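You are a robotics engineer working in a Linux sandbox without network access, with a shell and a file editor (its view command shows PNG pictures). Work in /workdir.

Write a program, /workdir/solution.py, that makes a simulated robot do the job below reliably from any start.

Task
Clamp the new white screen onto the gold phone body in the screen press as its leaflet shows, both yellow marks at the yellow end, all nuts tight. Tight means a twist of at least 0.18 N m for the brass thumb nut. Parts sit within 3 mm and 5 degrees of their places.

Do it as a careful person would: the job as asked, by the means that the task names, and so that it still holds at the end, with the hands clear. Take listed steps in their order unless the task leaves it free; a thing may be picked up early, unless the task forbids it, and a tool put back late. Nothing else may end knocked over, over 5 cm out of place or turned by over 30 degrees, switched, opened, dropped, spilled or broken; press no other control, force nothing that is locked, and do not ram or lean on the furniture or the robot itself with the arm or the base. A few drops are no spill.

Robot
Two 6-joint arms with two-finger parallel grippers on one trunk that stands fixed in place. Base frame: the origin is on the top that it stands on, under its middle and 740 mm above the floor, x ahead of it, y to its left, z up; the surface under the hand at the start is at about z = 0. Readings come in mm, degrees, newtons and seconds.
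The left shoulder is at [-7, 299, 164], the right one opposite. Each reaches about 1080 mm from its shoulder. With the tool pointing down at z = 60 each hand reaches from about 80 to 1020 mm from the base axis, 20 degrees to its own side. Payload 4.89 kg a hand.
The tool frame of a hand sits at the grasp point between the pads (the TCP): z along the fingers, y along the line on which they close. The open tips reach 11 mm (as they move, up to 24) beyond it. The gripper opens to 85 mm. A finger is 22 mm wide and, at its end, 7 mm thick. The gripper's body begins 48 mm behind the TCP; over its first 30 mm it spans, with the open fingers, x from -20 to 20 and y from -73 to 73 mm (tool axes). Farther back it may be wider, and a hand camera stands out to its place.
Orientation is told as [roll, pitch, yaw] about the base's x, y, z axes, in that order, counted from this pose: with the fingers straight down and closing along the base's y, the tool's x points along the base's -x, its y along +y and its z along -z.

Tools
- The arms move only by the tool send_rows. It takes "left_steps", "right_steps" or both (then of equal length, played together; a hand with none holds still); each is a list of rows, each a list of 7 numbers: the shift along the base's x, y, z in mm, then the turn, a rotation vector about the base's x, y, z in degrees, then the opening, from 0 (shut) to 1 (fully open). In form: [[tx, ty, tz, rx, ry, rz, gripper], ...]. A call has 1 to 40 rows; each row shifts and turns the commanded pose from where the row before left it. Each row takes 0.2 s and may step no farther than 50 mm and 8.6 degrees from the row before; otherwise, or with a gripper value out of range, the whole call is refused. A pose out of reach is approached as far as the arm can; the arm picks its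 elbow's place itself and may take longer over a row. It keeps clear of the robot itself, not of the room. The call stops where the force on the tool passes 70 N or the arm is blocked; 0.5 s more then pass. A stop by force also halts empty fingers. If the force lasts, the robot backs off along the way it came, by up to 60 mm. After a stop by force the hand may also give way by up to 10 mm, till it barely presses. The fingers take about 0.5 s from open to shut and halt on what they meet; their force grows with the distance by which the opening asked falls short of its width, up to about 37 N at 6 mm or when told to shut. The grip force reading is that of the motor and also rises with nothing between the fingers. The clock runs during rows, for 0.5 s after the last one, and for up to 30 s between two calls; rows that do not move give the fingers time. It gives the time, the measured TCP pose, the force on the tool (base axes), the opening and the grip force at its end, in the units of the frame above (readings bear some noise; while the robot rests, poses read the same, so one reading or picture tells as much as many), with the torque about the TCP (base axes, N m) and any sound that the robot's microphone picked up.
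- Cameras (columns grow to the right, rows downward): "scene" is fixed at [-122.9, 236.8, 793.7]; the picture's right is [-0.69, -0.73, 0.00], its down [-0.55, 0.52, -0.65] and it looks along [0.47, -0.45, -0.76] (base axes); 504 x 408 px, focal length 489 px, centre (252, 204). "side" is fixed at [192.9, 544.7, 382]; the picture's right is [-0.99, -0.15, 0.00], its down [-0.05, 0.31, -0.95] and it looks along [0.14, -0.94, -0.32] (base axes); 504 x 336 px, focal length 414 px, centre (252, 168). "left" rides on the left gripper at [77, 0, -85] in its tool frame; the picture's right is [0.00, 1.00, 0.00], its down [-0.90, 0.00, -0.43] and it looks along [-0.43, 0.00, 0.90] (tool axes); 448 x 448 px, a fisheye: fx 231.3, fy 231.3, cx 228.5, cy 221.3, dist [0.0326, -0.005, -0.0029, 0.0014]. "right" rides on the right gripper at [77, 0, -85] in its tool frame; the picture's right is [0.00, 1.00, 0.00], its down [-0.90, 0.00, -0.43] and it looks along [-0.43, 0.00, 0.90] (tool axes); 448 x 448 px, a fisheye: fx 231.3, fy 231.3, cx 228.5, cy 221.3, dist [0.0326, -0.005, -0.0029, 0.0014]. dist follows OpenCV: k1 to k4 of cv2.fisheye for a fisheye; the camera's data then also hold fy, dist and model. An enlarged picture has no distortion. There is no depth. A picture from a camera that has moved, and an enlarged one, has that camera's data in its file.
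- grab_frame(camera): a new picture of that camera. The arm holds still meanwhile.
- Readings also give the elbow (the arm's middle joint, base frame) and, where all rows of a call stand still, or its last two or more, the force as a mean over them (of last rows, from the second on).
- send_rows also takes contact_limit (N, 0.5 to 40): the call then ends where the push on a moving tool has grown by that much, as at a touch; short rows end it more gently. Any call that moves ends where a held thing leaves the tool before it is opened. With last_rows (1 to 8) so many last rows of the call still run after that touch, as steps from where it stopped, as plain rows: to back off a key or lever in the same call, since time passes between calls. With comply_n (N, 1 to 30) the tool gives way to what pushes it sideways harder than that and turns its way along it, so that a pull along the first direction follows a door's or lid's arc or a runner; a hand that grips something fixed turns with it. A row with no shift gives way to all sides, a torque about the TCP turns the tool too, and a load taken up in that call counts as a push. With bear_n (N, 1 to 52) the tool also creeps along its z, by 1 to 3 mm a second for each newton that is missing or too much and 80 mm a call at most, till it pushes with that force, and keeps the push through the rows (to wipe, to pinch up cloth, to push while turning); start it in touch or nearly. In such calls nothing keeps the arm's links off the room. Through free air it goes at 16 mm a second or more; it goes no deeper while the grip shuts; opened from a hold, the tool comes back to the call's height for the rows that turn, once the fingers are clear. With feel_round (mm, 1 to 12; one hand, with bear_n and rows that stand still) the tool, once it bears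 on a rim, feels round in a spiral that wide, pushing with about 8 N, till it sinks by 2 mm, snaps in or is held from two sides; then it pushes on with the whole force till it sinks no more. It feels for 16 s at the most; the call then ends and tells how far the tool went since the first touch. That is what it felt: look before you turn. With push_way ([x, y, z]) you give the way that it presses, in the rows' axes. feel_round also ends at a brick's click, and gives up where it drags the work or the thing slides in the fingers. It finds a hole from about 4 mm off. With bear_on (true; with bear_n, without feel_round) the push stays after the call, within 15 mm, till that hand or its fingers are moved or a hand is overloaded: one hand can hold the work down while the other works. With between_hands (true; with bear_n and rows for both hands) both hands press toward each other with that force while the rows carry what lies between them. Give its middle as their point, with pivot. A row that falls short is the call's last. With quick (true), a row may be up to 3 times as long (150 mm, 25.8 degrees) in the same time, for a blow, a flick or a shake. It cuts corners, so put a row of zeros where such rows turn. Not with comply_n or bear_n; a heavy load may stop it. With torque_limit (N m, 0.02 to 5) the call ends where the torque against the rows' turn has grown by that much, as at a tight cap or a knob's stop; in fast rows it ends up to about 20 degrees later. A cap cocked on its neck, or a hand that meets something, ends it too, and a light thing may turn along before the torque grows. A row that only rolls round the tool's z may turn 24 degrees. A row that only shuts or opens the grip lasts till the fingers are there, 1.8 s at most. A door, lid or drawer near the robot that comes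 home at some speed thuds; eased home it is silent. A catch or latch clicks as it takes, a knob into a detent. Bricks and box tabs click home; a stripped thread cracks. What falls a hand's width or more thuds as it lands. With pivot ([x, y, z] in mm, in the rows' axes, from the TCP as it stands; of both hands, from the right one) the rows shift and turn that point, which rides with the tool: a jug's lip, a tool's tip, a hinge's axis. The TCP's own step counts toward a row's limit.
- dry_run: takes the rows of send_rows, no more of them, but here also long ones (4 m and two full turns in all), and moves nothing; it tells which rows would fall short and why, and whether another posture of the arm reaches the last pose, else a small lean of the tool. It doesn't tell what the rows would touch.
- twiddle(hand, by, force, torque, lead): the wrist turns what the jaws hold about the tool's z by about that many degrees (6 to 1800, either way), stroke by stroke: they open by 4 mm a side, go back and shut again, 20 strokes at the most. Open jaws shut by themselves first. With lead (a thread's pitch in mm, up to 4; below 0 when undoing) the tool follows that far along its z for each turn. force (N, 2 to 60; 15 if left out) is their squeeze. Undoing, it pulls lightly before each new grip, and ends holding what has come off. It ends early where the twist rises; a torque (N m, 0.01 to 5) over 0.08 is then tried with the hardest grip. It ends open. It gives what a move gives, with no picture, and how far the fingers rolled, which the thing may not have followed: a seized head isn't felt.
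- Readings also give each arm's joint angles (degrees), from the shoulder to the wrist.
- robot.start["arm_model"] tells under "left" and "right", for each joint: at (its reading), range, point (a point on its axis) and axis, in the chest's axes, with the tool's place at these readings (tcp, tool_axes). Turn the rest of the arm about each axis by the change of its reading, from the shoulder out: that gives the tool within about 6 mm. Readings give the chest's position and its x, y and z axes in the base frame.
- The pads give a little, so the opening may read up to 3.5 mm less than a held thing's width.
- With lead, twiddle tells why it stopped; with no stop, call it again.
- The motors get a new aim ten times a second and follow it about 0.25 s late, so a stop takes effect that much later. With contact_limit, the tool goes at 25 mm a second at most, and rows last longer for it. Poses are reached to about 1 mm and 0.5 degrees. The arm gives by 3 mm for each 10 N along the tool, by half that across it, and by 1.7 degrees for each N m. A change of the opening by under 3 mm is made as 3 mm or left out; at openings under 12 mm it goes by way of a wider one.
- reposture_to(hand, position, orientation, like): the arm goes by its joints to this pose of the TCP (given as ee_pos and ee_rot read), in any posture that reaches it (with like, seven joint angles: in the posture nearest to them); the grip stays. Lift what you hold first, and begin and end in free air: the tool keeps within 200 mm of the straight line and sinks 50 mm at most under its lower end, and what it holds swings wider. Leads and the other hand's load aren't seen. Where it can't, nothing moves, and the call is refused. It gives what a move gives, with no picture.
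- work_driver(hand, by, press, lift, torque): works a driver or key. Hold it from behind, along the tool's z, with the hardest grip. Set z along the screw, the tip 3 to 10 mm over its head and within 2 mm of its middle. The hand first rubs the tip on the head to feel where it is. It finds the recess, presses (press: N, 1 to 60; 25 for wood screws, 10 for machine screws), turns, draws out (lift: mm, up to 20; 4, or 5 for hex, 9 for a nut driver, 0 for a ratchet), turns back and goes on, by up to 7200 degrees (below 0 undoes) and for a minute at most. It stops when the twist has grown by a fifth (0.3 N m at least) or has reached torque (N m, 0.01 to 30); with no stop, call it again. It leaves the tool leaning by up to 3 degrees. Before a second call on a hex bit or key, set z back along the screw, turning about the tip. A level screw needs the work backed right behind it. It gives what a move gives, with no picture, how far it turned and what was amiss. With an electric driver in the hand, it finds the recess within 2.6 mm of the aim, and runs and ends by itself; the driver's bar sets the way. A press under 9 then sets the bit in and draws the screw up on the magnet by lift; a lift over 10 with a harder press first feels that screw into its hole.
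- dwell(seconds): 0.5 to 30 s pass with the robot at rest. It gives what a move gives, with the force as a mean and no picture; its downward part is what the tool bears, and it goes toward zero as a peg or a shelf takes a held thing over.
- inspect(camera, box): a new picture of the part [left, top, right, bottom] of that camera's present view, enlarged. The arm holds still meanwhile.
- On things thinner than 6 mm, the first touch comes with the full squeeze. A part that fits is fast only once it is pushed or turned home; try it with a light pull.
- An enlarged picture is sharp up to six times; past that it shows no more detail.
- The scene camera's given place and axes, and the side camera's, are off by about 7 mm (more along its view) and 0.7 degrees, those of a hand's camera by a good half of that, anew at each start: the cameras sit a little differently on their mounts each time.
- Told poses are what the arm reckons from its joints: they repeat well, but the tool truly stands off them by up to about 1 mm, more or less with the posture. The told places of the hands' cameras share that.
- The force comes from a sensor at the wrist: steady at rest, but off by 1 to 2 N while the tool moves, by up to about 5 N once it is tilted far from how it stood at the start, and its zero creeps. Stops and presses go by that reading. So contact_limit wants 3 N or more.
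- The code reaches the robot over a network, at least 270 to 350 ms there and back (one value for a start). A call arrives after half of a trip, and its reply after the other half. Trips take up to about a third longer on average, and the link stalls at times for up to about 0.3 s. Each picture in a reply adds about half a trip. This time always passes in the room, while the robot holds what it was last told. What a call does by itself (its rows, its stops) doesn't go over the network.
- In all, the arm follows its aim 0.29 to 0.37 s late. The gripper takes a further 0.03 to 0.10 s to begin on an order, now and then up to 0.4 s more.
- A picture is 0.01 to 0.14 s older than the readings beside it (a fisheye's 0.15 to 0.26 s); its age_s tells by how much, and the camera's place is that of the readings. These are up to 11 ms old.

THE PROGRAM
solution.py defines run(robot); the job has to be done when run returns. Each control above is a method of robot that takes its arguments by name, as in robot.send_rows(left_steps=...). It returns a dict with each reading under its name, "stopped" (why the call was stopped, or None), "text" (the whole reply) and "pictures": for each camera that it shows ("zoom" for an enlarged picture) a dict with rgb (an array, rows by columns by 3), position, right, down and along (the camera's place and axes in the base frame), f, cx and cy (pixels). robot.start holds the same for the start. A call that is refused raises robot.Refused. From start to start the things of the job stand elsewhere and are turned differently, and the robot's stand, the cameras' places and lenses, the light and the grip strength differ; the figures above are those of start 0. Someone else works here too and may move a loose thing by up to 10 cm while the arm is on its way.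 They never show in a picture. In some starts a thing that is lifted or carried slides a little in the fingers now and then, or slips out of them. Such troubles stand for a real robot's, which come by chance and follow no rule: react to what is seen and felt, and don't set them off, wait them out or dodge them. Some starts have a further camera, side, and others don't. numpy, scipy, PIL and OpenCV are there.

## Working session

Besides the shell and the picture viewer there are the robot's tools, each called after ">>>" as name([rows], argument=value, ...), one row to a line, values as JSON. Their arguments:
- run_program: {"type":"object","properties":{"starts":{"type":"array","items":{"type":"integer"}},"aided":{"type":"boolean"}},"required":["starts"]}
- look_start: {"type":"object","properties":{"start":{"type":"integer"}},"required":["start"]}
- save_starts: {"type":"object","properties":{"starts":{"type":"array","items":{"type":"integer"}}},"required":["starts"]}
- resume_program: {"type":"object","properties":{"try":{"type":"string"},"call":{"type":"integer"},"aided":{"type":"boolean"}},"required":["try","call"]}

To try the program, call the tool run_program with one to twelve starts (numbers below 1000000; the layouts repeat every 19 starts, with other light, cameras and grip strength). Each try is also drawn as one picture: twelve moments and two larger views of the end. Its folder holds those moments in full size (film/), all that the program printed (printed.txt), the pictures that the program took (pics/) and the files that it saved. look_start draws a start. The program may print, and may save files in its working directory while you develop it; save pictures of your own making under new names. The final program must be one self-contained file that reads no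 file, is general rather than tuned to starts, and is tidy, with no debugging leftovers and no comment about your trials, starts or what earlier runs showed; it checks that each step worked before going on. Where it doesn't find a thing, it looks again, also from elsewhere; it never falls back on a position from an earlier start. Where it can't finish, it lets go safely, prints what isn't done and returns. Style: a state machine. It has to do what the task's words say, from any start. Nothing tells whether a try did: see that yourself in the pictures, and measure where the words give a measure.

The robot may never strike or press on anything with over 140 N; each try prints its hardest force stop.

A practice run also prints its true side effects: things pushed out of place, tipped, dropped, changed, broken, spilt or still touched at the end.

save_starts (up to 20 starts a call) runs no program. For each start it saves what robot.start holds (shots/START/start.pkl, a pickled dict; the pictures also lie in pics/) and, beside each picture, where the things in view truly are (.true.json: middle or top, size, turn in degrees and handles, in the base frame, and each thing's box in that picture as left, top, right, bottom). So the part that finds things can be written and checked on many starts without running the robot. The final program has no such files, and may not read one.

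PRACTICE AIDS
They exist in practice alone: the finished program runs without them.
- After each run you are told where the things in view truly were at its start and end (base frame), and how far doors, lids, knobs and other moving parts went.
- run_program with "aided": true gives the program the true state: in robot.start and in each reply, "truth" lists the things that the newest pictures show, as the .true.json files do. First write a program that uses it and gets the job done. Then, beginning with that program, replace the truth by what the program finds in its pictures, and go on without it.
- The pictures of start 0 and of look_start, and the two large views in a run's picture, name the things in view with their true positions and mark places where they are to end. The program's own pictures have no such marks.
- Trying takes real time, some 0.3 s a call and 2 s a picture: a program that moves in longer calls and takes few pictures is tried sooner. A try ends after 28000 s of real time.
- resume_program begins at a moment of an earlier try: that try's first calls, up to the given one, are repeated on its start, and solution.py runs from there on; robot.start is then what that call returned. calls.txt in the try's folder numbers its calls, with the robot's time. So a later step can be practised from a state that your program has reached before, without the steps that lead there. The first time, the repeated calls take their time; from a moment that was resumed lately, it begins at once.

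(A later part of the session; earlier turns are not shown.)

```bash
cd /workdir && cat src/30_arm.py src/40_view.py src/50_see.py
```

```text
# ---------------------------------------------------------------- arms

FULL_OPENING = 85.0
WRIST_LENGTH = 242.0
WRIST_OFFSET = 134.0
WRIST_LINK = 100.0
SHOULDER_HEIGHT = 164.0
ARM_REACH = 805.0
NEAREST_WRIST = 252.0
ROLL_LIMIT = 168.0
RING = 350.0
CARRY_HEIGHT = 115.0
ABOVE_ALL = 310.0


class Arm:
    """One arm with its gripper and hand camera. Poses are those of the TCP."""

    def __init__(self, robot, name):
        self.robot = robot
        self.name = name
        self.side = 1.0 if name == "right" else -1.0
        self.base = np.array(robot.start["arm_model"][name]["point"][0][:2], float)
        self.read(robot.start)
        self.lens = robot.start["pictures"][name]
        told = np.array([self.lens[key] for key in ("right", "down", "along", "position")], float).T
        self.told_mount = inverse(frame(self.pose)) @ np.r_[told, [[0.0, 0.0, 0.0, 1.0]]]
        self.mount_error = np.zeros(6)
        self.aim = self.pose.copy()
        self.opening = FULL_OPENING

    def read(self, reply):
        self.reply = reply
        self.stopped = reply["stopped"]
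        self.pose = self.unwound(np.r_[reply[self.name + "_ee_pos"], reply[self.name + "_ee_rot"]])
        self.force = np.array(reply[self.name + "_ft_force"], float)
        self.torque = np.array(reply[self.name + "_wrist_torque"], float)
        self.width = float(reply[self.name + "_width"])

    def wrist(self, pose):
        return moved(frame(pose), [0.0, 0.0, WRIST_LENGTH])

    def posture(self, pose):
        """Heading of the arm, the wrist's radius, the arm's stretch and the last joint's angle."""
        wrist = self.wrist(pose)
        radius = np.linalg.norm(wrist[:2] - self.base)
        swing = heading(wrist[:2] - self.base)
        swing -= self.side * np.degrees(np.arcsin(min(1.0, WRIST_OFFSET / max(radius, 1.0))))
        axes = frame(pose)[:3, :3]
        across = np.r_[direction(swing + 90.0), 0.0]
        link = np.cross(across, axes[:, 2])
        link /= np.linalg.norm(link)
        inner = wrist - WRIST_LINK * link - np.r_[self.base, SHOULDER_HEIGHT]
        stretch = np.hypot(inner[:2] @ direction(swing), inner[2])
        roll = np.degrees(np.arctan2(np.cross(link, axes[:, 0]) @ axes[:, 2], link @ axes[:, 0]))
        return swing, radius, stretch, roll

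    def unwound(self, pose):
        """The same pose, with the yaw that the last joint can turn to."""
        swing, _, _, roll = self.posture(pose)
        pose = np.array(pose, float)
        pose[5] = swing + roll + wrap(pose[5] - swing - roll)
        return pose

    def may_reach(self, pose):
        swing, radius, stretch, roll = self.posture(pose)
        return radius > NEAREST_WRIST and stretch < ARM_REACH and abs(roll) < ROLL_LIMIT and abs(swing) < 168.0

    def route(self, start, goal, height):
        """Waypoints up to the height, over to the goal and down; long ways lead round a ring near the column."""
        start, goal = self.unwound(start), self.unwound(goal)
        first, last = start.copy(), goal.copy()
        first[2], last[2] = max(start[2], height), max(goal[2], height)
        ends = [self.wrist(pose)[:2] - self.base for pose in (first, last)]
        angles = [heading(end) for end in ends]
        radii = [np.linalg.norm(end) for end in ends]
        if height < ABOVE_ALL:
            radii = np.minimum(radii, RING)
        count = int(abs(angles[1] - angles[0]) // 15.0) + 1
        points = [first]
        for share in np.arange(count + 1) / count if count > 1 else []:
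            pose = first + share * (last - first)
            radius = radii[0] + share * (radii[1] - radii[0])
            wrist = self.base + radius * direction(angles[0] + share * (angles[1] - angles[0]))
            pose[:2] += wrist - self.wrist(pose)[:2]
            points.append(pose)
        return points + [last, goal]

    def rows(self, points, step, turn):
        rows, before = [], self.aim
        for point in points:
            point = self.unwound(point)
            span = point - before
            count = int(np.ceil(max(np.linalg.norm(span[:3]) / step, np.linalg.norm(span[3:]) / turn) - 1e-6))
            poses = [before + span * k / count for k in range(count + 1)] if count else []
            for a, b in zip(poses, poses[1:]):
                spin = Rotation.from_matrix(frame(b)[:3, :3] @ frame(a)[:3, :3].T).as_rotvec(degrees=True)
                rows.append([*map(float, b[:3] - a[:3]), *map(float, spin), self.opening / FULL_OPENING])
            before = point
        return rows

    def still(self, count):
        return [[0.0] * 6 + [self.opening / FULL_OPENING]] * count

    def can_follow(self, points):
        rows = self.rows(points, 2000.0, 60.0)
        try:
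            return not rows or "fall short" not in self.robot.dry_run(**{self.name + "_steps": rows})["text"]
        except self.robot.Refused:
            return False

    def send(self, rows, **options):
        self.read(self.robot.send_rows(**{self.name + "_steps": rows}, **options))

    def follow(self, points, step=35.0, **options):
        """Moves through the points; tells whether the last one was reached without a stop."""
        rows = self.rows(points, step, 8.0) + self.still(1)
        for first in range(0, len(rows), 40):
            self.send(rows[first:first + 40], **options)
            if self.stopped:
                break
        goal = self.unwound(points[-1])
        miss = np.inf if self.stopped else np.abs(self.pose - goal).max()
        self.aim = goal if miss < 2.0 else self.pose.copy()
        return miss < 6.0

    def go(self, points, step=35.0):
        if not self.follow(points, step):
            raise Trouble(f"the {self.name} arm did not arrive ({self.stopped})")

    def travel(self, goal, height=CARRY_HEIGHT):
        self.go(self.route(self.aim, goal, height))

    def settle(self, goal, lever=0.0):
        """Goes to a pose more closely than one move does. `lever` is the size of what the hand holds."""
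        goal = self.unwound(goal)
        self.go([goal], step=10.0)
        bias = np.zeros(6)
        for attempt in range(10):
            miss = goal - self.pose
            off = np.linalg.norm(np.r_[miss[:2], 0.7 * miss[2], lever * np.radians(miss[5])])
            if off < 0.3 + 0.03 * attempt:
                break
            bias += 0.6 * miss * [1.0, 1.0, 1.0, 0.0, 0.0, 1.0]
            self.go([goal + bias + np.r_[0.0, 0.0, 0.0, 0.15 * direction(137.0 * attempt), 0.0]])
        self.aim -= bias

    def lower(self, depth, limit=5.0, step=1.0):
        """Goes straight down until it touches something; tells whether it did."""
        self.follow([self.aim - depth * UP], step, contact_limit=limit)
        return bool(self.stopped)

    def work(self, tool, **options):
        """Calls a control that moves the arm in its own way."""
        self.read(tool(**options))
        self.aim = self.pose.copy()

    def set_opening(self, opening, rows=2):
        self.opening = float(np.clip(opening, 0.0, FULL_OPENING))
        self.send(self.still(rows))

    def grips(self):
        """Tells whether something keeps the fingers from closing as far as they were told to."""
        return self.width > self.opening + 1.5

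    def mount(self):
        return self.told_mount @ frame(self.mount_error)

    def view(self):
        return View(self.robot.grab_frame(camera=self.name)["pictures"][self.name], self)

    def zoom(self, points):
        """An enlarged picture that holds these points."""
        pixels = project(self.lens, moved(inverse(frame(self.pose) @ self.mount()), points))
        size = self.lens["rgb"].shape[0]
        low, high = np.clip(pixels.min(0), 0, size), np.clip(pixels.max(0), 0, size)
        side = int(np.clip((high - low).max(), size / 6.0, 0.75 * size))
        left, top = (int(v) for v in np.clip((low + high - side) / 2.0, 0, size - side))
        reply = self.robot.inspect(camera=self.name, box=[left, top, left + side, top + side])
        return View(reply["pictures"]["zoom"], self)


def tip_depth(opening):
    """How far the fingertips reach beyond the TCP."""
    return float(np.interp(opening, [0.0, 16.0, 25.0, 40.0, 55.0, 70.0, 85.0],
                           [23.9, 24.2, 23.9, 22.7, 19.9, 16.2, 11.3]))


# ---------------------------------------------------------------- pictures

def project(lens, points):
    """Pixels of points that are given in the camera's frame."""
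    if lens.get("model") != "fisheye":
        plane = points[..., :2] / np.maximum(points[..., 2:], 1e-3)
    else:
        radius = np.maximum(np.hypot(points[..., 0], points[..., 1]), 1e-9)
        angle = np.minimum(np.arctan2(radius, points[..., 2]), 1.5)
        bent = angle * np.polyval([*lens["dist"][::-1], 1.0], angle ** 2)
        plane = points[..., :2] * (bent / radius)[..., None]
    return plane * [lens["f"], lens.get("fy", lens["f"])] + [lens["cx"] - 0.5, lens["cy"] - 0.5]


def tones(rgb):
    """Brightness, warmth (red over blue) and redness (red over green), all logarithmic."""
    logs = np.log(np.asarray(rgb, np.float32) + 14.0)
    return np.stack([logs.mean(-1), logs[..., 0] - logs[..., 2], logs[..., 0] - logs[..., 1]], -1)


class View:
    """A picture of a hand camera, with the pose of the hand that took it."""

    def __init__(self, picture, arm):
        self.lens = picture
        self.arm = arm
        self.rgb = np.asarray(picture["rgb"], np.float32)
        self.hand = frame(arm.pose)
        self.opening = arm.width

    def camera(self):
        return self.hand @ self.arm.mount()

    def pixels(self, points):
        return project(self.lens, moved(inverse(self.camera()), points))

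    def holds(self, pixels, margin=1.0):
        size = np.array(self.rgb.shape[1::-1])
        inside = np.all((pixels >= margin) & (pixels <= size - 1 - margin), -1)
        if self.lens.get("model") == "fisheye":
            inside &= np.linalg.norm(pixels - [self.lens["cx"], self.lens["cy"]], axis=-1) < 1.08 * self.lens["f"]
        return inside

    def sample(self, pixels, image=None):
        pixels = pixels.astype(np.float32)
        image = self.rgb if image is None else image
        return cv2.remap(image, pixels[..., 0], pixels[..., 1], cv2.INTER_LINEAR, borderMode=cv2.BORDER_REPLICATE)

    def from_above(self, place, half, grain):
        """The picture as it falls on the xy plane of a frame: colours, where they are valid, and the points."""
        xs, ys = (np.arange(-int(h / grain), int(h / grain) + 1) * grain for h in half)
        points = moved(place, np.stack([*np.meshgrid(xs, ys), np.zeros((len(ys), len(xs)))], -1))
        pixels = self.pixels(points)
        spread = 0.4 * grain * self.lens["f"] / np.linalg.norm(place[:3, 3] - self.camera()[:3, 3])
        return self.sample(pixels, cv2.GaussianBlur(self.rgb, (0, 0), max(spread, 0.3))), self.holds(pixels), points


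# ---------------------------------------------------------------- finding and measuring

def template(kind, yaw, grain):
    """The tones of a thing seen from above, and the weight of each pixel."""
    border = 5.0
    count = int((kind.radius + border) / grain) + 1
    axis = np.arange(-count, count + 1) * grain
    points = np.stack(np.meshgrid(axis, axis), -1) @ flat(0.0, 0.0, yaw=yaw)[:2, :2]
    rgb = np.full(points.shape[:2] + (3,), GROUND_RGB, np.float32)
    for shape, colour in kind.paint:
        rgb += np.clip(0.5 - shape.distance(points) / grain, 0.0, 1.0)[..., None] * (colour - rgb)
    outside = kind.shape.distance(points)
    weight = np.where(outside < 0.0, 1.0, 1.0 if kind.symmetry == 0.0 else 0.4) * (outside < border)
    return tones(cv2.GaussianBlur(rgb, (0, 0), 0.7)), (weight / weight.sum()).astype(np.float32)


def search(view, kind, around, span, grain, yaws=None, least=0.45):
    """Places within a span round a frame where the picture looks like the thing: (score, frame), best first."""
    if yaws is None:
        yaws = np.arange(0.0, kind.symmetry, 6.0) if kind.symmetry else [0.0]
    half = span + kind.radius + 5.0
    rgb, valid, points = view.from_above(around @ flat(0.0, 0.0, kind.face), (half, half), grain)
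    if not valid.any():
        return []
    emphasis = np.float32([0.6 if kind.symmetry == 0.0 else 1.0, 1.0, 1.4])
    image, valid = tones(rgb) * emphasis, valid.astype(np.float32)
    layers = np.dstack([image, (image ** 2).sum(-1)])
    best, best_yaw = np.full(valid.shape, -1.0), np.zeros(valid.shape)
    for yaw in yaws:
        pattern, weight = template(kind, yaw, grain)
        pattern = pattern * emphasis
        pattern -= (pattern * weight[..., None]).sum((0, 1))
        shared = sum(cv2.filter2D(image[..., c], -1, pattern[..., c] * weight) for c in range(3))
        means = cv2.filter2D(layers, -1, weight)
        spread = means[..., 3] - (means[..., :3] ** 2).sum(-1) + ((pattern ** 2).sum(-1) * weight).sum()
        score = 2.0 * shared / spread * (cv2.filter2D(valid, -1, weight) > 0.85)
        best_yaw[score > best] = yaw
        best = np.maximum(best, score)
    best[np.abs(moved(inverse(around), points)[..., :2]).max(-1) > span] = -1.0
    found = []
    while best.max() > least and len(found) < 30:
        at = np.unravel_index(best.argmax(), best.shape)
        place = around @ flat(*moved(inverse(around), points[at])[:2], yaw=best_yaw[at])
        found.append((float(best[at]), place))
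        best[np.linalg.norm(points - points[at], axis=-1) < 1.6 * kind.shape.half.min()] = -1.0
    return found


def hidden_by_fingers(view, points):
    """Tells for each point whether a finger stands between it and the camera."""
    to_hand = inverse(view.hand)
    eye = moved(to_hand, view.camera()[:3, 3])
    rays = moved(to_hand, points) - eye
    rays[np.abs(rays) < 1e-9] = 1e-9
    inner, hidden = view.opening / 2.0, np.zeros(len(points), bool)
    low, high = np.array([-12.5, inner - 1.5, -tip_depth(view.opening) - 1.0]), np.array([12.5, inner + 16.0, 60.0])
    for mirror in ([1.0, 1.0, 1.0], [1.0, -1.0, 1.0]):
        shares = np.sort([(low * mirror - eye) / rays, (high * mirror - eye) / rays], axis=0)
        hidden |= shares[0].max(-1) < np.minimum(shares[1].min(-1), 1.0)
    return hidden


def trace(view, kind, place, reach):
    """Looks up to `reach` mm across each edge of the thing for that edge in the picture.

    Gives the model's points, the pixels found for them, the edges' normals in
    the picture scaled to mm, and how many points should have been in sight.
    """
    eye = moved(inverse(place), view.camera()[:3, 3])
    parts, expected = [], 0
    for edge in kind.edges:
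        points = edge.points.copy()
        points[((eye - points) * edge.normals).sum(1) > 0.0, 2] = edge.foot
        world = moved(place, points)
        pixels = view.pixels(world)
        along = view.pixels(moved(place, points + 0.1 * np.cross(edge.normals, [0.0, 0.0, 1.0]))) - pixels
        along /= np.linalg.norm(along, axis=1, keepdims=True)
        outward = view.pixels(moved(place, points + 0.1 * edge.normals)) - pixels
        across = along[:, ::-1] * [1.0, -1.0]
        scale = (outward * across).sum(1) / 0.1
        across, scale = across * np.sign(scale)[:, None], np.abs(scale)
        seen = view.holds(pixels, 4.0) & ~hidden_by_fingers(view, world)
        if not seen.any():
            continue
        expected += seen.sum()
        width = max(2.0, reach * np.median(scale[seen]))
        steps = np.arange(-int(2.0 * width) - 6, int(2.0 * width) + 7) * 0.5
        lines = pixels[:, None] + steps[None, :, None] * across[:, None]
        profile = sum(view.sample(lines + k * along[:, None]) for k in (-2, -1, 0, 1, 2)) / 5.0
        fall = -2.0 * np.gradient(cv2.GaussianBlur(profile, (7, 1), 1.2), axis=1)
        fall = fall @ edge.tone if edge.tone else 0.7 * np.linalg.norm(fall, axis=-1)
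        peak = 6 + (fall * np.exp(-0.5 * (steps / width) ** 2))[:, 6:-6].argmax(1)
        each = np.arange(len(points))
        for _ in range(3):
            peak = peak - 1 + np.stack([fall[each, peak + k] for k in (-1, 0, 1)], 1).argmax(1)
        before, top, after = (fall[each, peak + k] for k in (-1, 0, 1))
        shift = steps[peak] + 0.25 * (before - after) / np.minimum(before - 2.0 * top + after, -1e-6)
        good = seen & (top > max(2.5, 0.25 * np.median(top[seen]))) & (top >= before) & (top >= after)
        parts.append((points[good], (pixels + shift[:, None] * across)[good], (across / scale[:, None])[good]))
    if not parts:
        return np.zeros((0, 3)), np.zeros((0, 2)), np.zeros((0, 2)), 0
    return (*(np.concatenate(column) for column in zip(*parts)), expected)


def measure(views, kind, place, freedom, reaches=(2.5, 1.2, 0.6, 0.4), mount_of=None):
    """Fits the thing's edges to the pictures. Gives its frame and the share of its edges that agree.

    `freedom` tells how far each of the six numbers of its pose may be off. With `mount_of`,
    the way in which that arm's camera sits on its mount is fitted too.
    """
    slack = np.r_[freedom, [8.0] * 3 + [1.0] * 3 if mount_of else []]
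    free = slack > 0.0
    values = np.r_[np.zeros(6), mount_of.mount_error if mount_of else []]
    lift = flat(0.0, 0.0, kind.face)

    def apply(guess):
        values[free] = guess
        if mount_of:
            mount_of.mount_error = values[6:].copy()
        return place @ lift @ frame(values[:6]) @ inverse(lift)

    def misses(guess, traces):
        where = apply(guess)
        return np.concatenate([((view.pixels(moved(where, points)) - pixels) * normals).sum(1)
                               for view, (points, pixels, normals, _) in zip(views, traces)])

    for reach in reaches:
        traces = [trace(view, kind, apply(values[free]), reach) for view in views]
        if sum(len(found[0]) for found in traces) < 16:
            return place, 0.0
        soft = reach / 4.0
        fit = least_squares(lambda guess: np.r_[misses(guess, traces), 0.3 * soft * guess / slack[free]],
                            values[free], loss="cauchy", f_scale=soft, max_nfev=25)
        apply(fit.x)
    agree = (np.abs(misses(fit.x, traces)) < 0.9 * reaches[-1]).sum()
    return apply(fit.x), float(agree / sum(found[3] for found in traces))


def crossing(rays):
    """The point that is nearest to all rays, each given by two of its points."""
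    matrix, vector = np.zeros((3, 3)), np.zeros(3)
    for start, through in rays:
        way = (through - start) / np.linalg.norm(through - start)
        across = np.eye(3) - np.outer(way, way)
        matrix, vector = matrix + across, vector + across @ start
    return np.linalg.solve(matrix, vector)
```

```bash
cd /workdir && cat src/60_plan.py src/70_job.py
```

```text
# ---------------------------------------------------------------- choosing grips

LEANS = (0.0, 8.0, -8.0, 15.0, -15.0, 22.0, -22.0, 30.0, -30.0, 38.0, 45.0, 51.0)
HOVER = 35.0
LIKELY, MEASURED, FIXED = 0.7, 2.0, 3.0


class Thing:
    """A thing and its place. The score is that of its likeness in a survey, or MEASURED, or FIXED."""

    def __init__(self, kind, place, score):
        self.kind = kind
        self.place = place
        self.score = score

    def gap(self, points):
        """How far the nearest of these points is from the thing; height above it counts fourfold."""
        local = moved(inverse(self.place), points)
        return min(np.maximum(shape.distance(local), 4.0 * (local[:, 2] - top)).min()
                   for shape, top in self.kind.blocks)


def apart(place, other):
    return float(np.linalg.norm(place[:2, 3] - other[:2, 3]))


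def level(kind, place):
    """The frame of the thing as if it lay level, with the middle of its face where it is."""
    x, y, z = moved(place, [0.0, 0.0, kind.face])
    return flat(x, y, z - kind.face, yaw_of(place))


def span(kind):
    """The opening with which the fingers come down round a thing."""
    return kind.width + 13.0


def grip_on(kind, yaw, lean):
    """The hand's frame in that of the thing it holds. It leans about the line on which the fingers close."""
    along = np.clip(0.4 * lean, -9.0, 9.0)
    rise = (11.0 - abs(along)) * np.sin(np.radians(abs(lean)))
    return frame([0.0, 0.0, kind.tips + rise, 0.0, lean, yaw]) @ flat(-along, 0.0, tip_depth(kind.width))


def hand_points(opening):
    """Points on the outside of the fingers, and on that of the gripper's body and the camera."""
    inner, tip = opening / 2.0, -tip_depth(opening)
    profile = ((inner, tip), (inner + 7.0, tip), (inner + 12.0, tip + 18.0), (inner + 26.0, tip + 38.0))
    fingers = [(x, side * y, z) for x in (-11.0, 0.0, 11.0) for side in (-1.0, 1.0) for y, z in profile]
    body = [(x, y, 48.0) for x in (-20.0, 20.0) for y in np.linspace(-1.0, 1.0, 7) * max(inner + 31.0, 62.0)]
    body += [(x, y, 82.0) for x in (-102.0, -82.0, -62.0, 38.0, 55.0) for y in (-15.0, 15.0)]
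    return fingers, body


def awkwardness(arm, hand, opening, things):
    """How much speaks against working in this pose; infinite where it can't be done."""
    pose = pose_of(hand)
    if not (arm.may_reach(pose) and arm.may_reach(pose + HOVER * UP)):
        return np.inf
    fingers, body = (moved(hand, points) for points in hand_points(opening))
    gaps = [(thing.gap(np.r_[fingers, body]), thing.score) for thing in things]
    if body[:, 2].min() < 12.0 or any(gap < 0.5 and score == FIXED for gap, score in gaps):
        return np.inf
    return 0.04 * abs(arm.posture(pose)[3]) + sum(4.0 * np.clip(8.0 - gap, 0.0, 16.0) for gap, _ in gaps)


def turns_of(kind, place):
    """The frames in which a thing stands in its place equally well."""
    return [place @ flat(0.0, 0.0, yaw=yaw) for yaw in np.arange(0.0, 360.0, kind.symmetry or 15.0)]


def ways_to_move(arm, kind, place, targets, most_lean, things):
    """Pairs of a grip and a target frame with which the arm can take the thing and set it down, best first."""
    yaws = (0.0, 180.0) if kind in (BODY, SCREEN) else np.arange(0.0, 360.0, 15.0)
    ways = []
    for lean in (lean for lean in LEANS if abs(lean) <= most_lean):
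        if ways and min(way[0] for way in ways) < abs(lean):
            yield from (way[1:] for way in sorted(ways, key=lambda way: way[0])[:6])
            ways = []
        grips = [grip_on(kind, yaw, lean) for yaw in yaws]
        taking = [(awkwardness(arm, place @ grip, span(kind), things), grip) for grip in grips]
        for cost, grip in sorted(taking, key=lambda entry: entry[0])[:8]:
            if cost < np.inf:
                setting = [awkwardness(arm, target @ grip, span(kind), things) for target in targets]
                if min(setting) < np.inf:
                    ways.append((abs(lean) + cost + min(setting), grip, targets[int(np.argmin(setting))]))
    yield from (way[1:] for way in sorted(ways, key=lambda way: way[0])[:6])


# ---------------------------------------------------------------- looking and handling

SURVEYS = ((430.0, (-65.0, -15.0, 25.0, 58.0)), (330.0, (-85.0, -45.0, -5.0, 35.0, 68.0)),
           (520.0, (-50.0, -20.0, 10.0, 40.0, 62.0)))
SEAT_HEIGHT = {BODY: BED_TOP, SCREEN: 20.3, PLATE: 23.2, BUFFER: 32.4, NUT: 48.4}
GUIDE_DEPTH = {BODY: 3.0, SCREEN: 1.0, PLATE: 31.0, BUFFER: 24.6, NUT: 8.6}
LEAN_AT_SEAT = {BODY: 30.0, SCREEN: 30.0, PLATE: 30.0, BUFFER: 30.0, NUT: 0.0}
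GOOD_FIT = 0.6


def note(*a):
    print(*[np.round(x, 2).tolist() if isinstance(x, (np.ndarray, float)) else x for x in a])


class Bench:
    """What is known about the table, and the skills of the right arm there."""

    def __init__(self, robot):
        self.robot = robot
        self.arm = Arm(robot, "right")
        self.press = None
        self.things = []
        self.held = None
        self.tours = 0

    def seat(self, kind, stud=(0.0, 0.0)):
        return self.press @ flat(*stud, SEAT_HEIGHT[kind])

    def suspects(self, kind):
        return sorted((thing for thing in self.things if thing.kind is kind and thing.score < FIXED),
                      key=lambda thing: -thing.score)

    def remember(self, kind, place, score):
        """Notes a thing that was measured, in place of all that was only suspected there."""
        thing = Thing(kind, place, score)
        self.things = [other for other in self.things if other.score >= MEASURED
                       or kind.shape.distance(moved(inverse(place), other.place[:3, 3])) > 3.0] + [thing]
        return thing

    def forget(self, kind):
        self.things = [thing for thing in self.things if thing.kind is not kind or thing.score == FIXED]

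    def survey(self, kinds):
        """Looks over the table from above, each time from other places, and notes where things seem to be."""
        arm, seen = self.arm, []
        radius, headings = SURVEYS[self.tours % len(SURVEYS)]
        self.tours += 1
        arm.opening = FULL_OPENING
        for angle in headings[::-1] if arm.posture(arm.pose)[0] > 0.0 else headings:
            arm.travel(np.r_[arm.base + radius * direction(angle), 330.0, 0.0, 15.0, angle], ABOVE_ALL)
            view = arm.view()
            middle = arm.base + (radius - 70.0) * direction(angle)
            for kind in kinds:
                around, grain = flat(*middle, kind.rests_at, angle), 3.5 if kind.symmetry else 1.5
                seen += [Thing(kind, place, score) for score, place in search(view, kind, around, 300.0, grain)]
        for kind in kinds:
            self.forget(kind)
        for thing in sorted(seen, key=lambda thing: -thing.score):
            offset, reach = thing.place[:2, 3] - arm.base, thing.kind.shape.half.min() + 8.0
            if np.linalg.norm(offset) < 680.0 and abs(heading(offset)) < 115.0 and not any(
                    other.kind is thing.kind and apart(other.place, thing.place) < reach for other in self.things):
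                self.things.append(thing)

    def sight(self, kind, guess, aside):
        """Looks for a thing from high above and so far to its side. Gives the picture, its likeness and its frame."""
        arm, offset = self.arm, guess[:2, 3] - self.arm.base
        radius = np.clip(np.linalg.norm(offset) + 20.0, 260.0, 540.0)
        angle = np.clip(heading(offset), -95.0, 85.0) + np.degrees(aside / radius)
        arm.opening = FULL_OPENING
        arm.travel(np.r_[arm.base + radius * direction(angle), ABOVE_ALL, 0.0, 20.0, angle], ABOVE_ALL)
        view = arm.zoom(moved(guess, kind.corners(40.0)))
        yaws = np.r_[-12.0:13.0:3.0, 168.0:193.0:3.0] if kind.symmetry else None
        found = search(view, kind, guess, 32.0, 1.5 if kind.symmetry else 0.7, yaws)
        return (view, *found[0]) if found else (view, 0.0, guess)

    def examine(self, thing):
        """Checks a suspected thing from two places. Gives its frame, or None if it isn't there."""
        kind, guess, views, rays = thing.kind, thing.place, [], []
        for aside in (-45.0, 45.0):
            view, score, guess = self.sight(kind, guess, aside)
            if not score:
                note("examine: nothing", kind.name, thing.score, pose_of(guess))
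                return None
            views.append(view)
            rays.append((view.camera()[:3, 3], moved(guess, [0.0, 0.0, kind.face])))
        place = flat(*crossing(rays) - [0.0, 0.0, kind.face], yaw_of(guess))
        if not -20.0 < place[2, 3] < 70.0:
            note("examine: height", kind.name, thing.score, pose_of(place))
            return None
        freedom = [5.0] * 3 + [5.0 if kind.symmetry else 0.0] * 3
        place, _ = measure(views, kind, place, freedom, (4.0, 2.5, 1.2, 0.8))
        support = max(measure([view], kind, place, [5.0, 5.0, 0.0, 0.0, 0.0, freedom[5]], (1.2, 0.8))[1] for view in views)
        note("examine", kind.name, thing.score, pose_of(place), _, support)
        return place if support > GOOD_FIT and place[2, 3] > -10.0 else None

    def locate(self, kind):
        """Finds a loose thing of this kind."""
        for _ in range(len(SURVEYS) + 1):
            for thing in self.suspects(kind)[:8]:
                if thing.score == MEASURED:
                    return thing
                place = self.examine(thing)
                self.things.remove(thing)
                if place is not None and not any(other.kind is kind and other.score == FIXED
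                                                 and apart(other.place, place) < 6.0 for other in self.things):
                    return self.remember(kind, place, MEASURED)
            self.survey([kind])
        raise Trouble(f"no {kind.name} is to be seen")

    def look_closely(self, kind, guess, reach=6.0):
        """Measures a thing that is near the hand or in it. Gives its frame, or None if it isn't there."""
        view = self.arm.zoom(moved(guess, kind.corners(reach + 6.0)))
        yaws = np.arange(-2.0, 2.1) * reach / 3.0 if kind.symmetry else None
        found = search(view, kind, guess, reach, 1.0 if kind.symmetry else 0.5, yaws, 0.2)
        starts = [guess] + [place for _, place in found[:1]]
        freedom = [5.0] * 5 + [5.0 if kind.symmetry else 0.0]
        place, support = max((measure([view], kind, start, freedom) for start in starts), key=lambda fit: fit[1])
        note("  look", kind.name, pose_of(inverse(guess) @ place), support)
        return place if support > GOOD_FIT else None

    def on_stud(self, kind, place, seat):
        """A round thing is seen better across the line of sight than along it: slides it along that to the stud."""
        if place is None or kind.symmetry:
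            return place
        eye, face = (frame(self.arm.pose) @ self.arm.mount())[:3, 3], moved(place, [0.0, 0.0, kind.face])
        way = face - eye
        share = np.clip(way[:2] @ (seat[:2, 3] - face[:2]) / (way[:2] @ way[:2]), -0.04, 0.04)
        note("  slid", share * way)
        return flat(*share * way) @ place

    def look_at_press(self, kind, guess):
        """Measures a thing on the press, from another side if need be. Gives its frame, or None."""
        arm, radial = self.arm, heading(guess[:2, 3] - self.arm.base)
        arm.opening = FULL_OPENING
        for turn in (0.0, -70.0, 60.0):
            yaw = radial + turn
            pose = np.r_[guess[:2, 3] + 30.0 * direction(yaw), 100.0, 0.0, 0.0, yaw]
            if arm.may_reach(pose):
                arm.travel(pose, 100.0)
                place = self.on_stud(kind, self.look_closely(kind, guess), guess)
                if place is not None:
                    return place
        return None

    def calibrate(self, suspect):
        """Measures the press and the camera's seat on the hand together. Tells whether it is the press."""
        arm = self.arm
        view, score, guess = self.sight(PRESS, suspect.place, 0.0)
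        if score < LIKELY:
            return False
        views, radial = [view], heading(guess[:2, 3] - arm.base)
        for turn, shift, lean in ((-120.0, 20.0, 0.0), (-40.0, -40.0, 0.0), (0.0, 60.0, 25.0), (40.0, 0.0, -15.0),
                                  (120.0, 0.0, 0.0), (80.0, 70.0, 20.0)):
            yaw = radial + turn
            pose = np.r_[guess[:2, 3] + shift * direction(yaw), 125.0, 0.0, lean, yaw]
            if arm.may_reach(pose) and arm.can_follow(arm.route(arm.aim, pose, 125.0)):
                arm.travel(pose, 125.0)
                views.append(arm.zoom(moved(guess, PRESS.corners(5.0))))
        self.press, support = measure(views, PRESS, guess, [10.0, 10.0, 0.0, 0.0, 0.0, 5.0],
                                      (9.0, 6.0, 4.0, 2.5, 1.5, 1.2), arm)
        note("press", score, len(views), pose_of(self.press), support, arm.mount_error)
        if support < 0.8 or len(views) < 4:
            arm.mount_error = np.zeros(6)
            return False
        return True

    def obstacles(self, but=None):
        return [thing for thing in self.things if thing.score > LIKELY and thing is not but]

    def plan(self, thing, target, most_lean):
        """A grip and a target frame for which the arm reaches both ends, or None."""
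        arm, kind, place = self.arm, thing.kind, level(thing.kind, thing.place)
        for grip, there in ways_to_move(arm, kind, place, turns_of(kind, target), most_lean, self.obstacles(thing)):
            take, put = pose_of(place @ grip), pose_of(there @ grip)
            if arm.can_follow(arm.route(arm.aim, take, CARRY_HEIGHT) + arm.route(take, put, CARRY_HEIGHT)):
                return grip, there
        return None

    def free_spot(self, kind):
        """A bare place on the table between the parts, where the upright hand has room."""
        things, base = self.obstacles(), self.arm.base
        angles = np.arange(-10.0, heading(self.press[:2, 3] - base) + 10.0, 4.0)
        spots = [np.r_[base + radius * direction(angle), 0.0] for radius in (285.0, 310.0, 335.0) for angle in angles]
        gaps = [min(kind.radius + 35.0, *(thing.gap(spot[None]) for thing in things)) for spot in spots]
        spot = spots[int(np.argmax(gaps + 0.01 * np.arange(len(spots))))]
        return flat(*spot, heading(spot[:2] - base))

    def take(self, thing, grip):
        """Picks the thing up, after a last look at it from just above."""
        arm, kind = self.arm, thing.kind
        thing.score = LIKELY + 0.01
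        arm.opening = span(kind)
        arm.travel(pose_of(level(kind, thing.place) @ grip) + HOVER * UP)
        place = self.look_closely(kind, thing.place)
        if place is None:
            raise Trouble(f"the {kind.name} is no longer where it was")
        goal = pose_of(level(kind, place) @ grip)
        arm.go([goal + HOVER * UP])
        if arm.lower(HOVER - 1.0, 7.0, 4.0):
            raise Trouble(f"the fingers met something on their way to the {kind.name}")
        arm.settle(goal)
        arm.set_opening(max(kind.width - 9.0, 12.5), 3)
        note("  take", kind.name, arm.pose, goal - arm.pose, "w", arm.width, arm.reply["right_grasp_force"], arm.force)
        if not (arm.grips() and abs(arm.width - kind.width) < 4.0):
            raise Trouble(f"the fingers missed the {kind.name}")
        self.things.remove(thing)
        if kind is SCREEN and apart(place, self.press) > PRESS.radius and place[2, 3] > 0.5 * kind.rests_at:
            self.things.append(Thing(REST, level(kind, place) @ flat(0.0, 0.0, -kind.rests_at), MEASURED))
        self.held = Thing(kind, inverse(frame(arm.pose)) @ place, MEASURED)
        arm.go([arm.aim + HOVER * UP], step=12.0)

    def bring(self, target):
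        """Carries the held thing over the target and sees how it lies in the fingers. Gives the pose that sets it there."""
        arm, held = self.arm, self.held
        arm.travel(pose_of(target @ inverse(held.place)) + max(GUIDE_DEPTH[held.kind] + 15.0, 25.0) * UP)
        place = self.look_closely(held.kind, frame(arm.pose) @ held.place, 9.0)
        if place is None:
            raise Trouble(f"the {held.kind.name} is not in the hand as it should be")
        held.place = inverse(frame(arm.pose)) @ place
        return arm.unwound(pose_of(target @ inverse(held.place)))

    def let_go(self):
        """Opens the fingers a little and takes the hand up."""
        self.held = None
        self.arm.set_opening(self.arm.width + 10.0, 3)
        self.arm.go([self.arm.aim + HOVER * UP], step=12.0)

    def set_down(self, spot):
        """Sets the held thing on the table."""
        kind, goal = self.held.kind, self.bring(spot)
        self.arm.go([goal + 12.0 * UP], step=12.0)
        self.arm.lower(15.0, 4.0)
        note("  staged", self.arm.pose - goal)
        self.let_go()
        return self.remember(kind, spot, MEASURED)

    def fetch(self, kind, seat):
        """Takes a thing of this kind in a grip that suits its seat, by way of a free spot if need be."""
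        thing = self.locate(kind)
        way = self.plan(thing, seat, LEAN_AT_SEAT[kind])
        if way is None:
            way = self.plan(thing, self.free_spot(kind), max(LEANS))
            if way is not None:
                self.take(thing, way[0])
                thing = self.set_down(way[1])
                way = self.plan(thing, seat, LEAN_AT_SEAT[kind])
        if way is None:
            thing.score = LIKELY + 0.01
            raise Trouble(f"a {kind.name} is out of reach")
        self.take(thing, way[0])
        return way[1]

    def insert(self, target, home):
        """Lowers the held thing into its guides until it is less than `home` above the target."""
        arm, kind = self.arm, self.held.kind
        depth = GUIDE_DEPTH[kind]
        for _ in range(3):
            goal = self.bring(target)
            arm.settle(goal + (depth + 1.2) * UP, kind.radius if kind.symmetry else 0.0)
            arm.lower(depth + 3.2, 5.0, 1.0 if depth > 10.0 else 0.5)
            note("  lowered", arm.pose - goal, arm.force)
            if arm.pose[2] - goal[2] > home:
                arm.work(self.robot.send_rows, right_steps=arm.still(2), bear_n=8.0, feel_round=3.0, push_way=[0.0, 0.0, -1.0])
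                note("  felt", arm.pose - goal, arm.force, arm.stopped)
            if not arm.grips():
                raise Trouble(f"the {kind.name} has left the fingers")
            if arm.pose[2] - goal[2] <= home:
                return
        raise Trouble(f"the {kind.name} does not go into its place")

    def rub_in(self, place, seat):
        """Puts a fingertip on the screen and moves it round lightly, so that it drops into the body's rim."""
        arm = self.arm
        yaw = heading(seat[:2, 3] - arm.base)
        start = np.r_[place[:2, 3], place[2, 3] + SCREEN.face + tip_depth(0.0) + 4.0, 0.0, 0.0, yaw]
        arm.opening = 0.0
        arm.travel(start + 20.0 * UP, 100.0)
        arm.go([start], step=10.0)
        if not arm.lower(8.0, 3.0, 0.5):
            raise Trouble("the fingers did not find the screen")
        middle = np.r_[seat[:2, 3], arm.aim[2:]]
        ring = [middle + np.r_[1.8 * direction(angle), 0.0, 0.0, 0.0, 0.0] for angle in range(0, 361, 45)]
        rows = arm.still(4) + arm.rows([middle, *ring, middle], 1.5, 8.0) + arm.still(2)
        arm.work(self.robot.send_rows, right_steps=rows, bear_n=4.0)
        arm.go([arm.aim + HOVER * UP], step=12.0)

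    def straddle(self, nut):
        """Brings the open fingers down round a nut on its stud."""
        arm = self.arm
        yaw = arm.posture(pose_of(nut))[0]
        goal = pose_of(flat(*nut[:3, 3], yaw) @ grip_on(NUT, 0.0, 0.0))
        arm.opening = span(NUT)
        arm.travel(goal + 20.0 * UP, goal[2] + 25.0)
        if arm.lower(19.0, 7.0, 4.0):
            raise Trouble("the fingers met something on their way to a nut")
        arm.settle(goal)

    def turn_nut(self, by, torque):
        """Turns the nut between the fingers on; tells whether the twist rose to the torque."""
        arm = self.arm
        arm.work(self.robot.twiddle, hand=arm.name, by=by, lead=THREAD_PITCH, torque=torque)
        arm.opening = arm.width
        note("  twiddle", arm.pose, arm.reply.get("fingers rolled"), arm.force, arm.stopped)
        return "rose to the torque" in (arm.stopped or "")


# ---------------------------------------------------------------- the state machine

PARKING = np.array([400.0, 430.0, 380.0, 0.0, 0.0, 0.0])
SNUG, TORQUES = 0.07, (0.18, 0.3, 0.3)
MOST_TROUBLES = 7


def misfit(kind, place, seat):
    """How far a thing is from its seat: sideways, upward, and tilted or turned."""
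    off = inverse(seat) @ place
    turn = abs((yaw_of(off) + kind.symmetry / 2.0) % kind.symmetry - kind.symmetry / 2.0) if kind.symmetry else 0.0
    return apart(off, np.eye(4)), off[2, 3], max(tilt_of(off), turn)


def sits(kind, place, seat):
    if place is None:
        return False
    aside, above, askew = misfit(kind, place, seat)
    if kind is SCREEN:
        return aside < 2.0 and above < 1.0 and askew < 0.9
    return aside < 2.2 and above < (1.3 if kind.symmetry else 2.2) and askew < (1.8 if kind.symmetry else 5.0)


class Job:
    """Each state is a method that returns the next state. After a trouble the state is begun anew."""

    def __init__(self, robot):
        self.robot = robot
        self.bench = Bench(robot)
        self.arm = self.bench.arm
        self.stud = 0
        self.troubles = 0

    def run(self):
        state = self.find_press
        while state is not None:
            try:
                following = state()
                self.troubles = 0 if following != self.start_nut else self.troubles
            except (Trouble, self.robot.Refused) as trouble:
                print(f"{state.__name__}: {trouble}")
                self.troubles += 1
                self.recover()
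                following = state
                if self.troubles >= MOST_TROUBLES:
                    print(f"Not done: {state.__name__.replace('_', ' ')} and the steps after it.")
                    following = None
            state = following
        self.leave()

    def find_press(self):
        bench = self.bench
        if self.troubles == 0:
            Arm(self.robot, "left").travel(PARKING, PARKING[2])
        bench.survey([PRESS, *PARTS])
        note("seen", *[f"{t.kind.name.split()[-1]}:{t.score:.2f}" for t in bench.things if t.score > 0.6])
        if not any(bench.calibrate(suspect) for suspect in bench.suspects(PRESS)[:2]):
            raise Trouble("the press is not to be seen")
        bench.forget(PRESS)
        bench.remember(PRESS, bench.press, FIXED)
        return self.lay_body

    def lay_body(self):
        self.mount(BODY, self.bench.seat(BODY))
        return self.lay_screen

    def lay_screen(self):
        bench, seat = self.bench, self.bench.seat(SCREEN)
        place = bench.look_at_press(SCREEN, seat) if self.troubles else None
        if place is None or misfit(SCREEN, place, seat)[0] > 5.0 or misfit(SCREEN, place, seat)[2] > 3.0:
            body = next(thing.place for thing in bench.things if thing.kind is BODY)
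            goal = bench.bring(bench.fetch(SCREEN, flat(*body[:2, 3], seat[2, 3], yaw_of(body))))
            self.arm.go([goal + 6.0 * UP], step=10.0)
            self.arm.lower(4.0, 4.0, 0.5)
            self.arm.settle(np.r_[goal[:2], self.arm.pose[2], goal[3:]], SCREEN.radius)
            note("  screen at", self.arm.pose - goal, self.arm.force)
            bench.let_go()
            place = bench.look_at_press(SCREEN, seat)
        if place is None:
            raise Trouble("the screen is not on the body")
        bench.rub_in(place, seat)
        place = bench.look_at_press(SCREEN, seat)
        if not sits(SCREEN, place, seat):
            raise Trouble("the screen does not lie flat in the body")
        bench.forget(SCREEN)
        return self.lay_plate

    def lay_plate(self):
        self.mount(PLATE, self.bench.seat(PLATE))
        return self.put_buffer

    def put_buffer(self):
        self.mount(BUFFER, self.bench.seat(BUFFER, STUDS[self.stud]))
        self.stud = (self.stud + 1) % len(STUDS)
        return self.put_buffer if self.stud else self.start_nut

    def start_nut(self):
        bench, seat = self.bench, self.bench.seat(NUT, STUDS[self.stud])
        bench.insert(bench.fetch(NUT, seat), GUIDE_DEPTH[NUT] - 1.5)
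        bench.held = None
        bench.turn_nut(360.0, SNUG)
        return self.run_nut_down

    def run_nut_down(self):
        bench, seat = self.bench, self.bench.seat(NUT, STUDS[self.stud])
        if self.troubles:
            nut = bench.look_at_press(NUT, seat @ flat(0.0, 0.0, 3.0))
            if nut is None:
                return self.start_nut
            bench.straddle(flat(*seat[:2, 3], nut[2, 3]))
        for _ in range(6):
            snug = bench.turn_nut(1800.0, SNUG)
            height = self.arm.pose[2] - tip_depth(NUT.width) - NUT.tips - seat[2, 3]
            nut = bench.on_stud(NUT, bench.look_closely(NUT, seat @ flat(0.0, 0.0, height)), seat)
            if nut is None:
                raise Trouble("the nut is not on its stud")
            if snug and sits(NUT, nut, seat):
                break
        else:
            raise Trouble("the nut does not run down")
        bench.let_go()
        bench.remember(NUT, seat, FIXED)
        self.stud = (self.stud + 1) % len(STUDS)
        return self.start_nut if self.stud else self.tighten

    def tighten(self):
        """Tightens crosswise in rounds, since each nut takes some load off the others."""
        bench = self.bench
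        for torque, stud in itertools.product(TORQUES, STUDS):
            bench.straddle(bench.seat(NUT, stud))
            if not bench.turn_nut(360.0, torque):
                raise Trouble("a nut does not get tight")
            self.arm.go([self.arm.aim + 25.0 * UP], step=12.0)
        return self.review

    def review(self):
        bench = self.bench
        for kind, stud in [(NUT, stud) for stud in STUDS]:
            seat = bench.seat(kind, stud)
            if not sits(kind, bench.look_at_press(kind, seat), seat):
                print(f"Not sure: a {kind.name} does not seem to sit in its place.")
        print("The screen is clamped.")
        return None

    def mount(self, kind, seat):
        """Sees to it that a thing of this kind sits in the seat."""
        bench = self.bench
        place = bench.look_at_press(kind, seat) if self.troubles else None
        if not sits(kind, place, seat):
            if place is not None:
                bench.remember(kind, place, MEASURED)
            bench.insert(bench.fetch(kind, seat), 1.8 if kind is BODY else 3.0)
            bench.let_go()
            place = bench.look_at_press(kind, seat)
            if not sits(kind, place, seat):
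                raise Trouble(f"the {kind.name} does not sit in its place")
        if kind.symmetry:
            bench.forget(kind)
        bench.remember(kind, place, FIXED)

    def recover(self):
        """Sets down what the hand still holds and takes the hand up."""
        arm, bench = self.arm, self.bench
        try:
            if bench.held is not None and arm.grips():
                bench.set_down(bench.free_spot(bench.held.kind))
        except (Trouble, self.robot.Refused) as trouble:
            print(f"recover: {trouble}")
        bench.held = None
        arm.set_opening(min(arm.width + 10.0, FULL_OPENING), 3)
        arm.follow([arm.aim + max(0.0, CARRY_HEIGHT - arm.aim[2]) * UP], step=15.0)

    def leave(self):
        self.arm.follow([self.arm.aim + max(0.0, 250.0 - self.arm.aim[2]) * UP])


def run(robot):
    Job(robot).run()
```

```bash
cd /workdir && ls runs | tail -30 && cat tools/rec.py tools/full.py tools/off.py tools/calls.py && ls shots && ls tools
```

```text
007_start4
007_start5
007_start6
007_start7
007_start8
007_start9
008_start0
009_start0
010_start0
011_start0
012_start0
013_start0
014_start0
015_start0
016_start0
017_start1
017_start2
018_start1
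019_start3
019_start4
019_start5
019_start6
019_start7
019_start8
020_start3
021_start4
022_start4
023_start1
024_start3
025_start3


import pickle, time, traceback, os, sys
class Rec:
    def __init__(s,robot):
        s._r=robot; s.start=robot.start; s.Refused=robot.Refused; s.log=[]; s.truth=robot.start.get('truth')
    def __getattr__(s,n):
        f=getattr(s._r,n)
        def g(**k):
            o=f(**k); s.log.append((n,k,o))
            if o.get('truth') is not None: s.truth=o['truth']
            return o
        return g
    def save(s): pickle.dump((s.start,s.log),open('log.pkl','wb'))
def show(a,tag=''):
    print(tag,'t',a.reply['time'],a.pose.round(1).tolist(),'F',a.force.tolist(),'T',a.torque.tolist(),'w',a.width,a.reply[a.name+'_grasp_force'],a.stopped or '')
def said(a): print('   >>',' | '.join(l for l in a.reply['text'].split('\n') if not l.startswith(('left_','right_','chest','time','truth')))[:600])
KN={k.name:k for k in list(globals().values()) if isinstance(k,Kind)}
def checkpoint(j,tag):
    b=j.bench; pack=lambda T:[(t.kind.name,t.place,t.score) for t in T]
    a={k:v for k,v in vars(j.arm).items() if k not in('robot','reply')}
    ob={k:v for k,v in vars(b).items() if k not in('robot','arm','things','held')}
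    oj={k:v for k,v in vars(j).items() if k not in('robot','arm','bench') and not callable(v)}
    last=max(i for i,l in enumerate(j.robot.log) if 'right_ee_pos' in l[2])+1 if j.robot.log else 0
    pickle.dump((a,ob,oj,pack(b.things),pack([b.held] if b.held else [])),open(f'cp_{last}.pkl','wb'))
    print('==',tag,'call',last,'t',j.arm.reply['time'])
def restore(robot,path):
    a,ob,oj,th,he=pickle.load(open('/workdir/runs/'+path,'rb')); un=lambda T:[Thing(KN[n],p,s) for n,p,s in T]
    j=Job.__new__(Job); b=j.bench=Bench.__new__(Bench); j.arm=b.arm=Arm.__new__(Arm)
    vars(j.arm).update(a); vars(b).update(ob); vars(j).update(oj); j.robot=b.robot=j.arm.robot=robot
    b.things,b.held=un(th),(un(he) or [None])[0]; j.arm.read(robot.start)
    return j
def watch():
    import functools
    for n in STATE_NAMES:
        def wrapit(f):
            @functools.wraps(f)
            def g(self):
                checkpoint(self,f.__name__); return f(self)
            return g
        setattr(Job,n,wrapit(getattr(Job,n)))
STATE_NAMES=[n for n in 'lay_body lay_screen lay_plate put_buffer start_nut run_nut_down tighten review'.split() if hasattr(Job,n)]
def run(robot):
    r=Rec(robot)
    try: exp(r)
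    except Exception: traceback.print_exc(file=sys.stdout)
    r.save()
def exp(robot):
    watch()
    out=open('notes.txt','w'); real=sys.stdout; sys.stdout=out
    try: Job(robot).run()
    except Exception: traceback.print_exc(file=out)
    sys.stdout=real; out.close()
    print(*[l[:150] for l in open('notes.txt') if not l.startswith((' ','==','examine','seen','press'))][-8:],sep='',end='')
import sys,pickle,glob; sys.path.insert(0,'/workdir')
from main import *
import main as M
np.set_printoptions(suppress=True,precision=2,linewidth=170)
class FR:
    def __init__(s,st): s.start=st
def load(run):
    st,log=pickle.load(open(f'/workdir/runs/{run}/log.pkl','rb'))
    arms={h:Arm(FR(st),h) for h in('left','right')}; V=[]
    for i,(n,k,o) in enumerate(log):
        if 'right_ee_pos' in o:
            for a in arms.values(): a.read(o)
        if n in('inspect','grab_frame') and k['camera'] in arms:
            v=View(list(o['pictures'].values())[0],arms[k['camera']]); v.call=i+1; v.truth=o.get('truth'); V.append(v)
    return st,log,arms,V
def grid(ims,out,cols):
    h=max(i.shape[0] for i in ims); w=max(i.shape[1] for i in ims); T=[]
    for i in ims:
        t=np.zeros((h,w,3),np.uint8); t[:i.shape[0],:i.shape[1]]=np.clip(i,0,255); T.append(t)
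    while len(T)%cols: T.append(np.zeros((h,w,3),np.uint8))
    cv2.imwrite(out,np.vstack([np.hstack(T[i:i+cols]) for i in range(0,len(T),cols)])[:,:,::-1])
import pickle,sys,numpy as np
st,log=pickle.load(open(f'/workdir/runs/{sys.argv[1]}/log.pkl','rb'))
a,b=int(sys.argv[2]),int(sys.argv[3])
for i,(n,k,o) in enumerate(log):
    if a<=i+1<=b:
        kk={x:(len(v) if 'steps' in x else v) for x,v in k.items()}
        if 'right_ee_pos' in o: print(i+1,o['time'],n[:5],*kk.values(),o['right_ee_pos'],o['right_ee_rot'],'F',o['right_ft_force'],'T',o['right_wrist_torque'],o['right_width'],o['right_grasp_force'],(o['stopped'] or '')[:70],o.get('sound',''))
        else: print(i+1,n,*kk.values())
0
1
10
11
12
13
14
15
16
17
18
2
3
4
5
6
7
8
9
calls.py
dims.py
full.py
mont.py
off.py
rec.py
xlib.py
```

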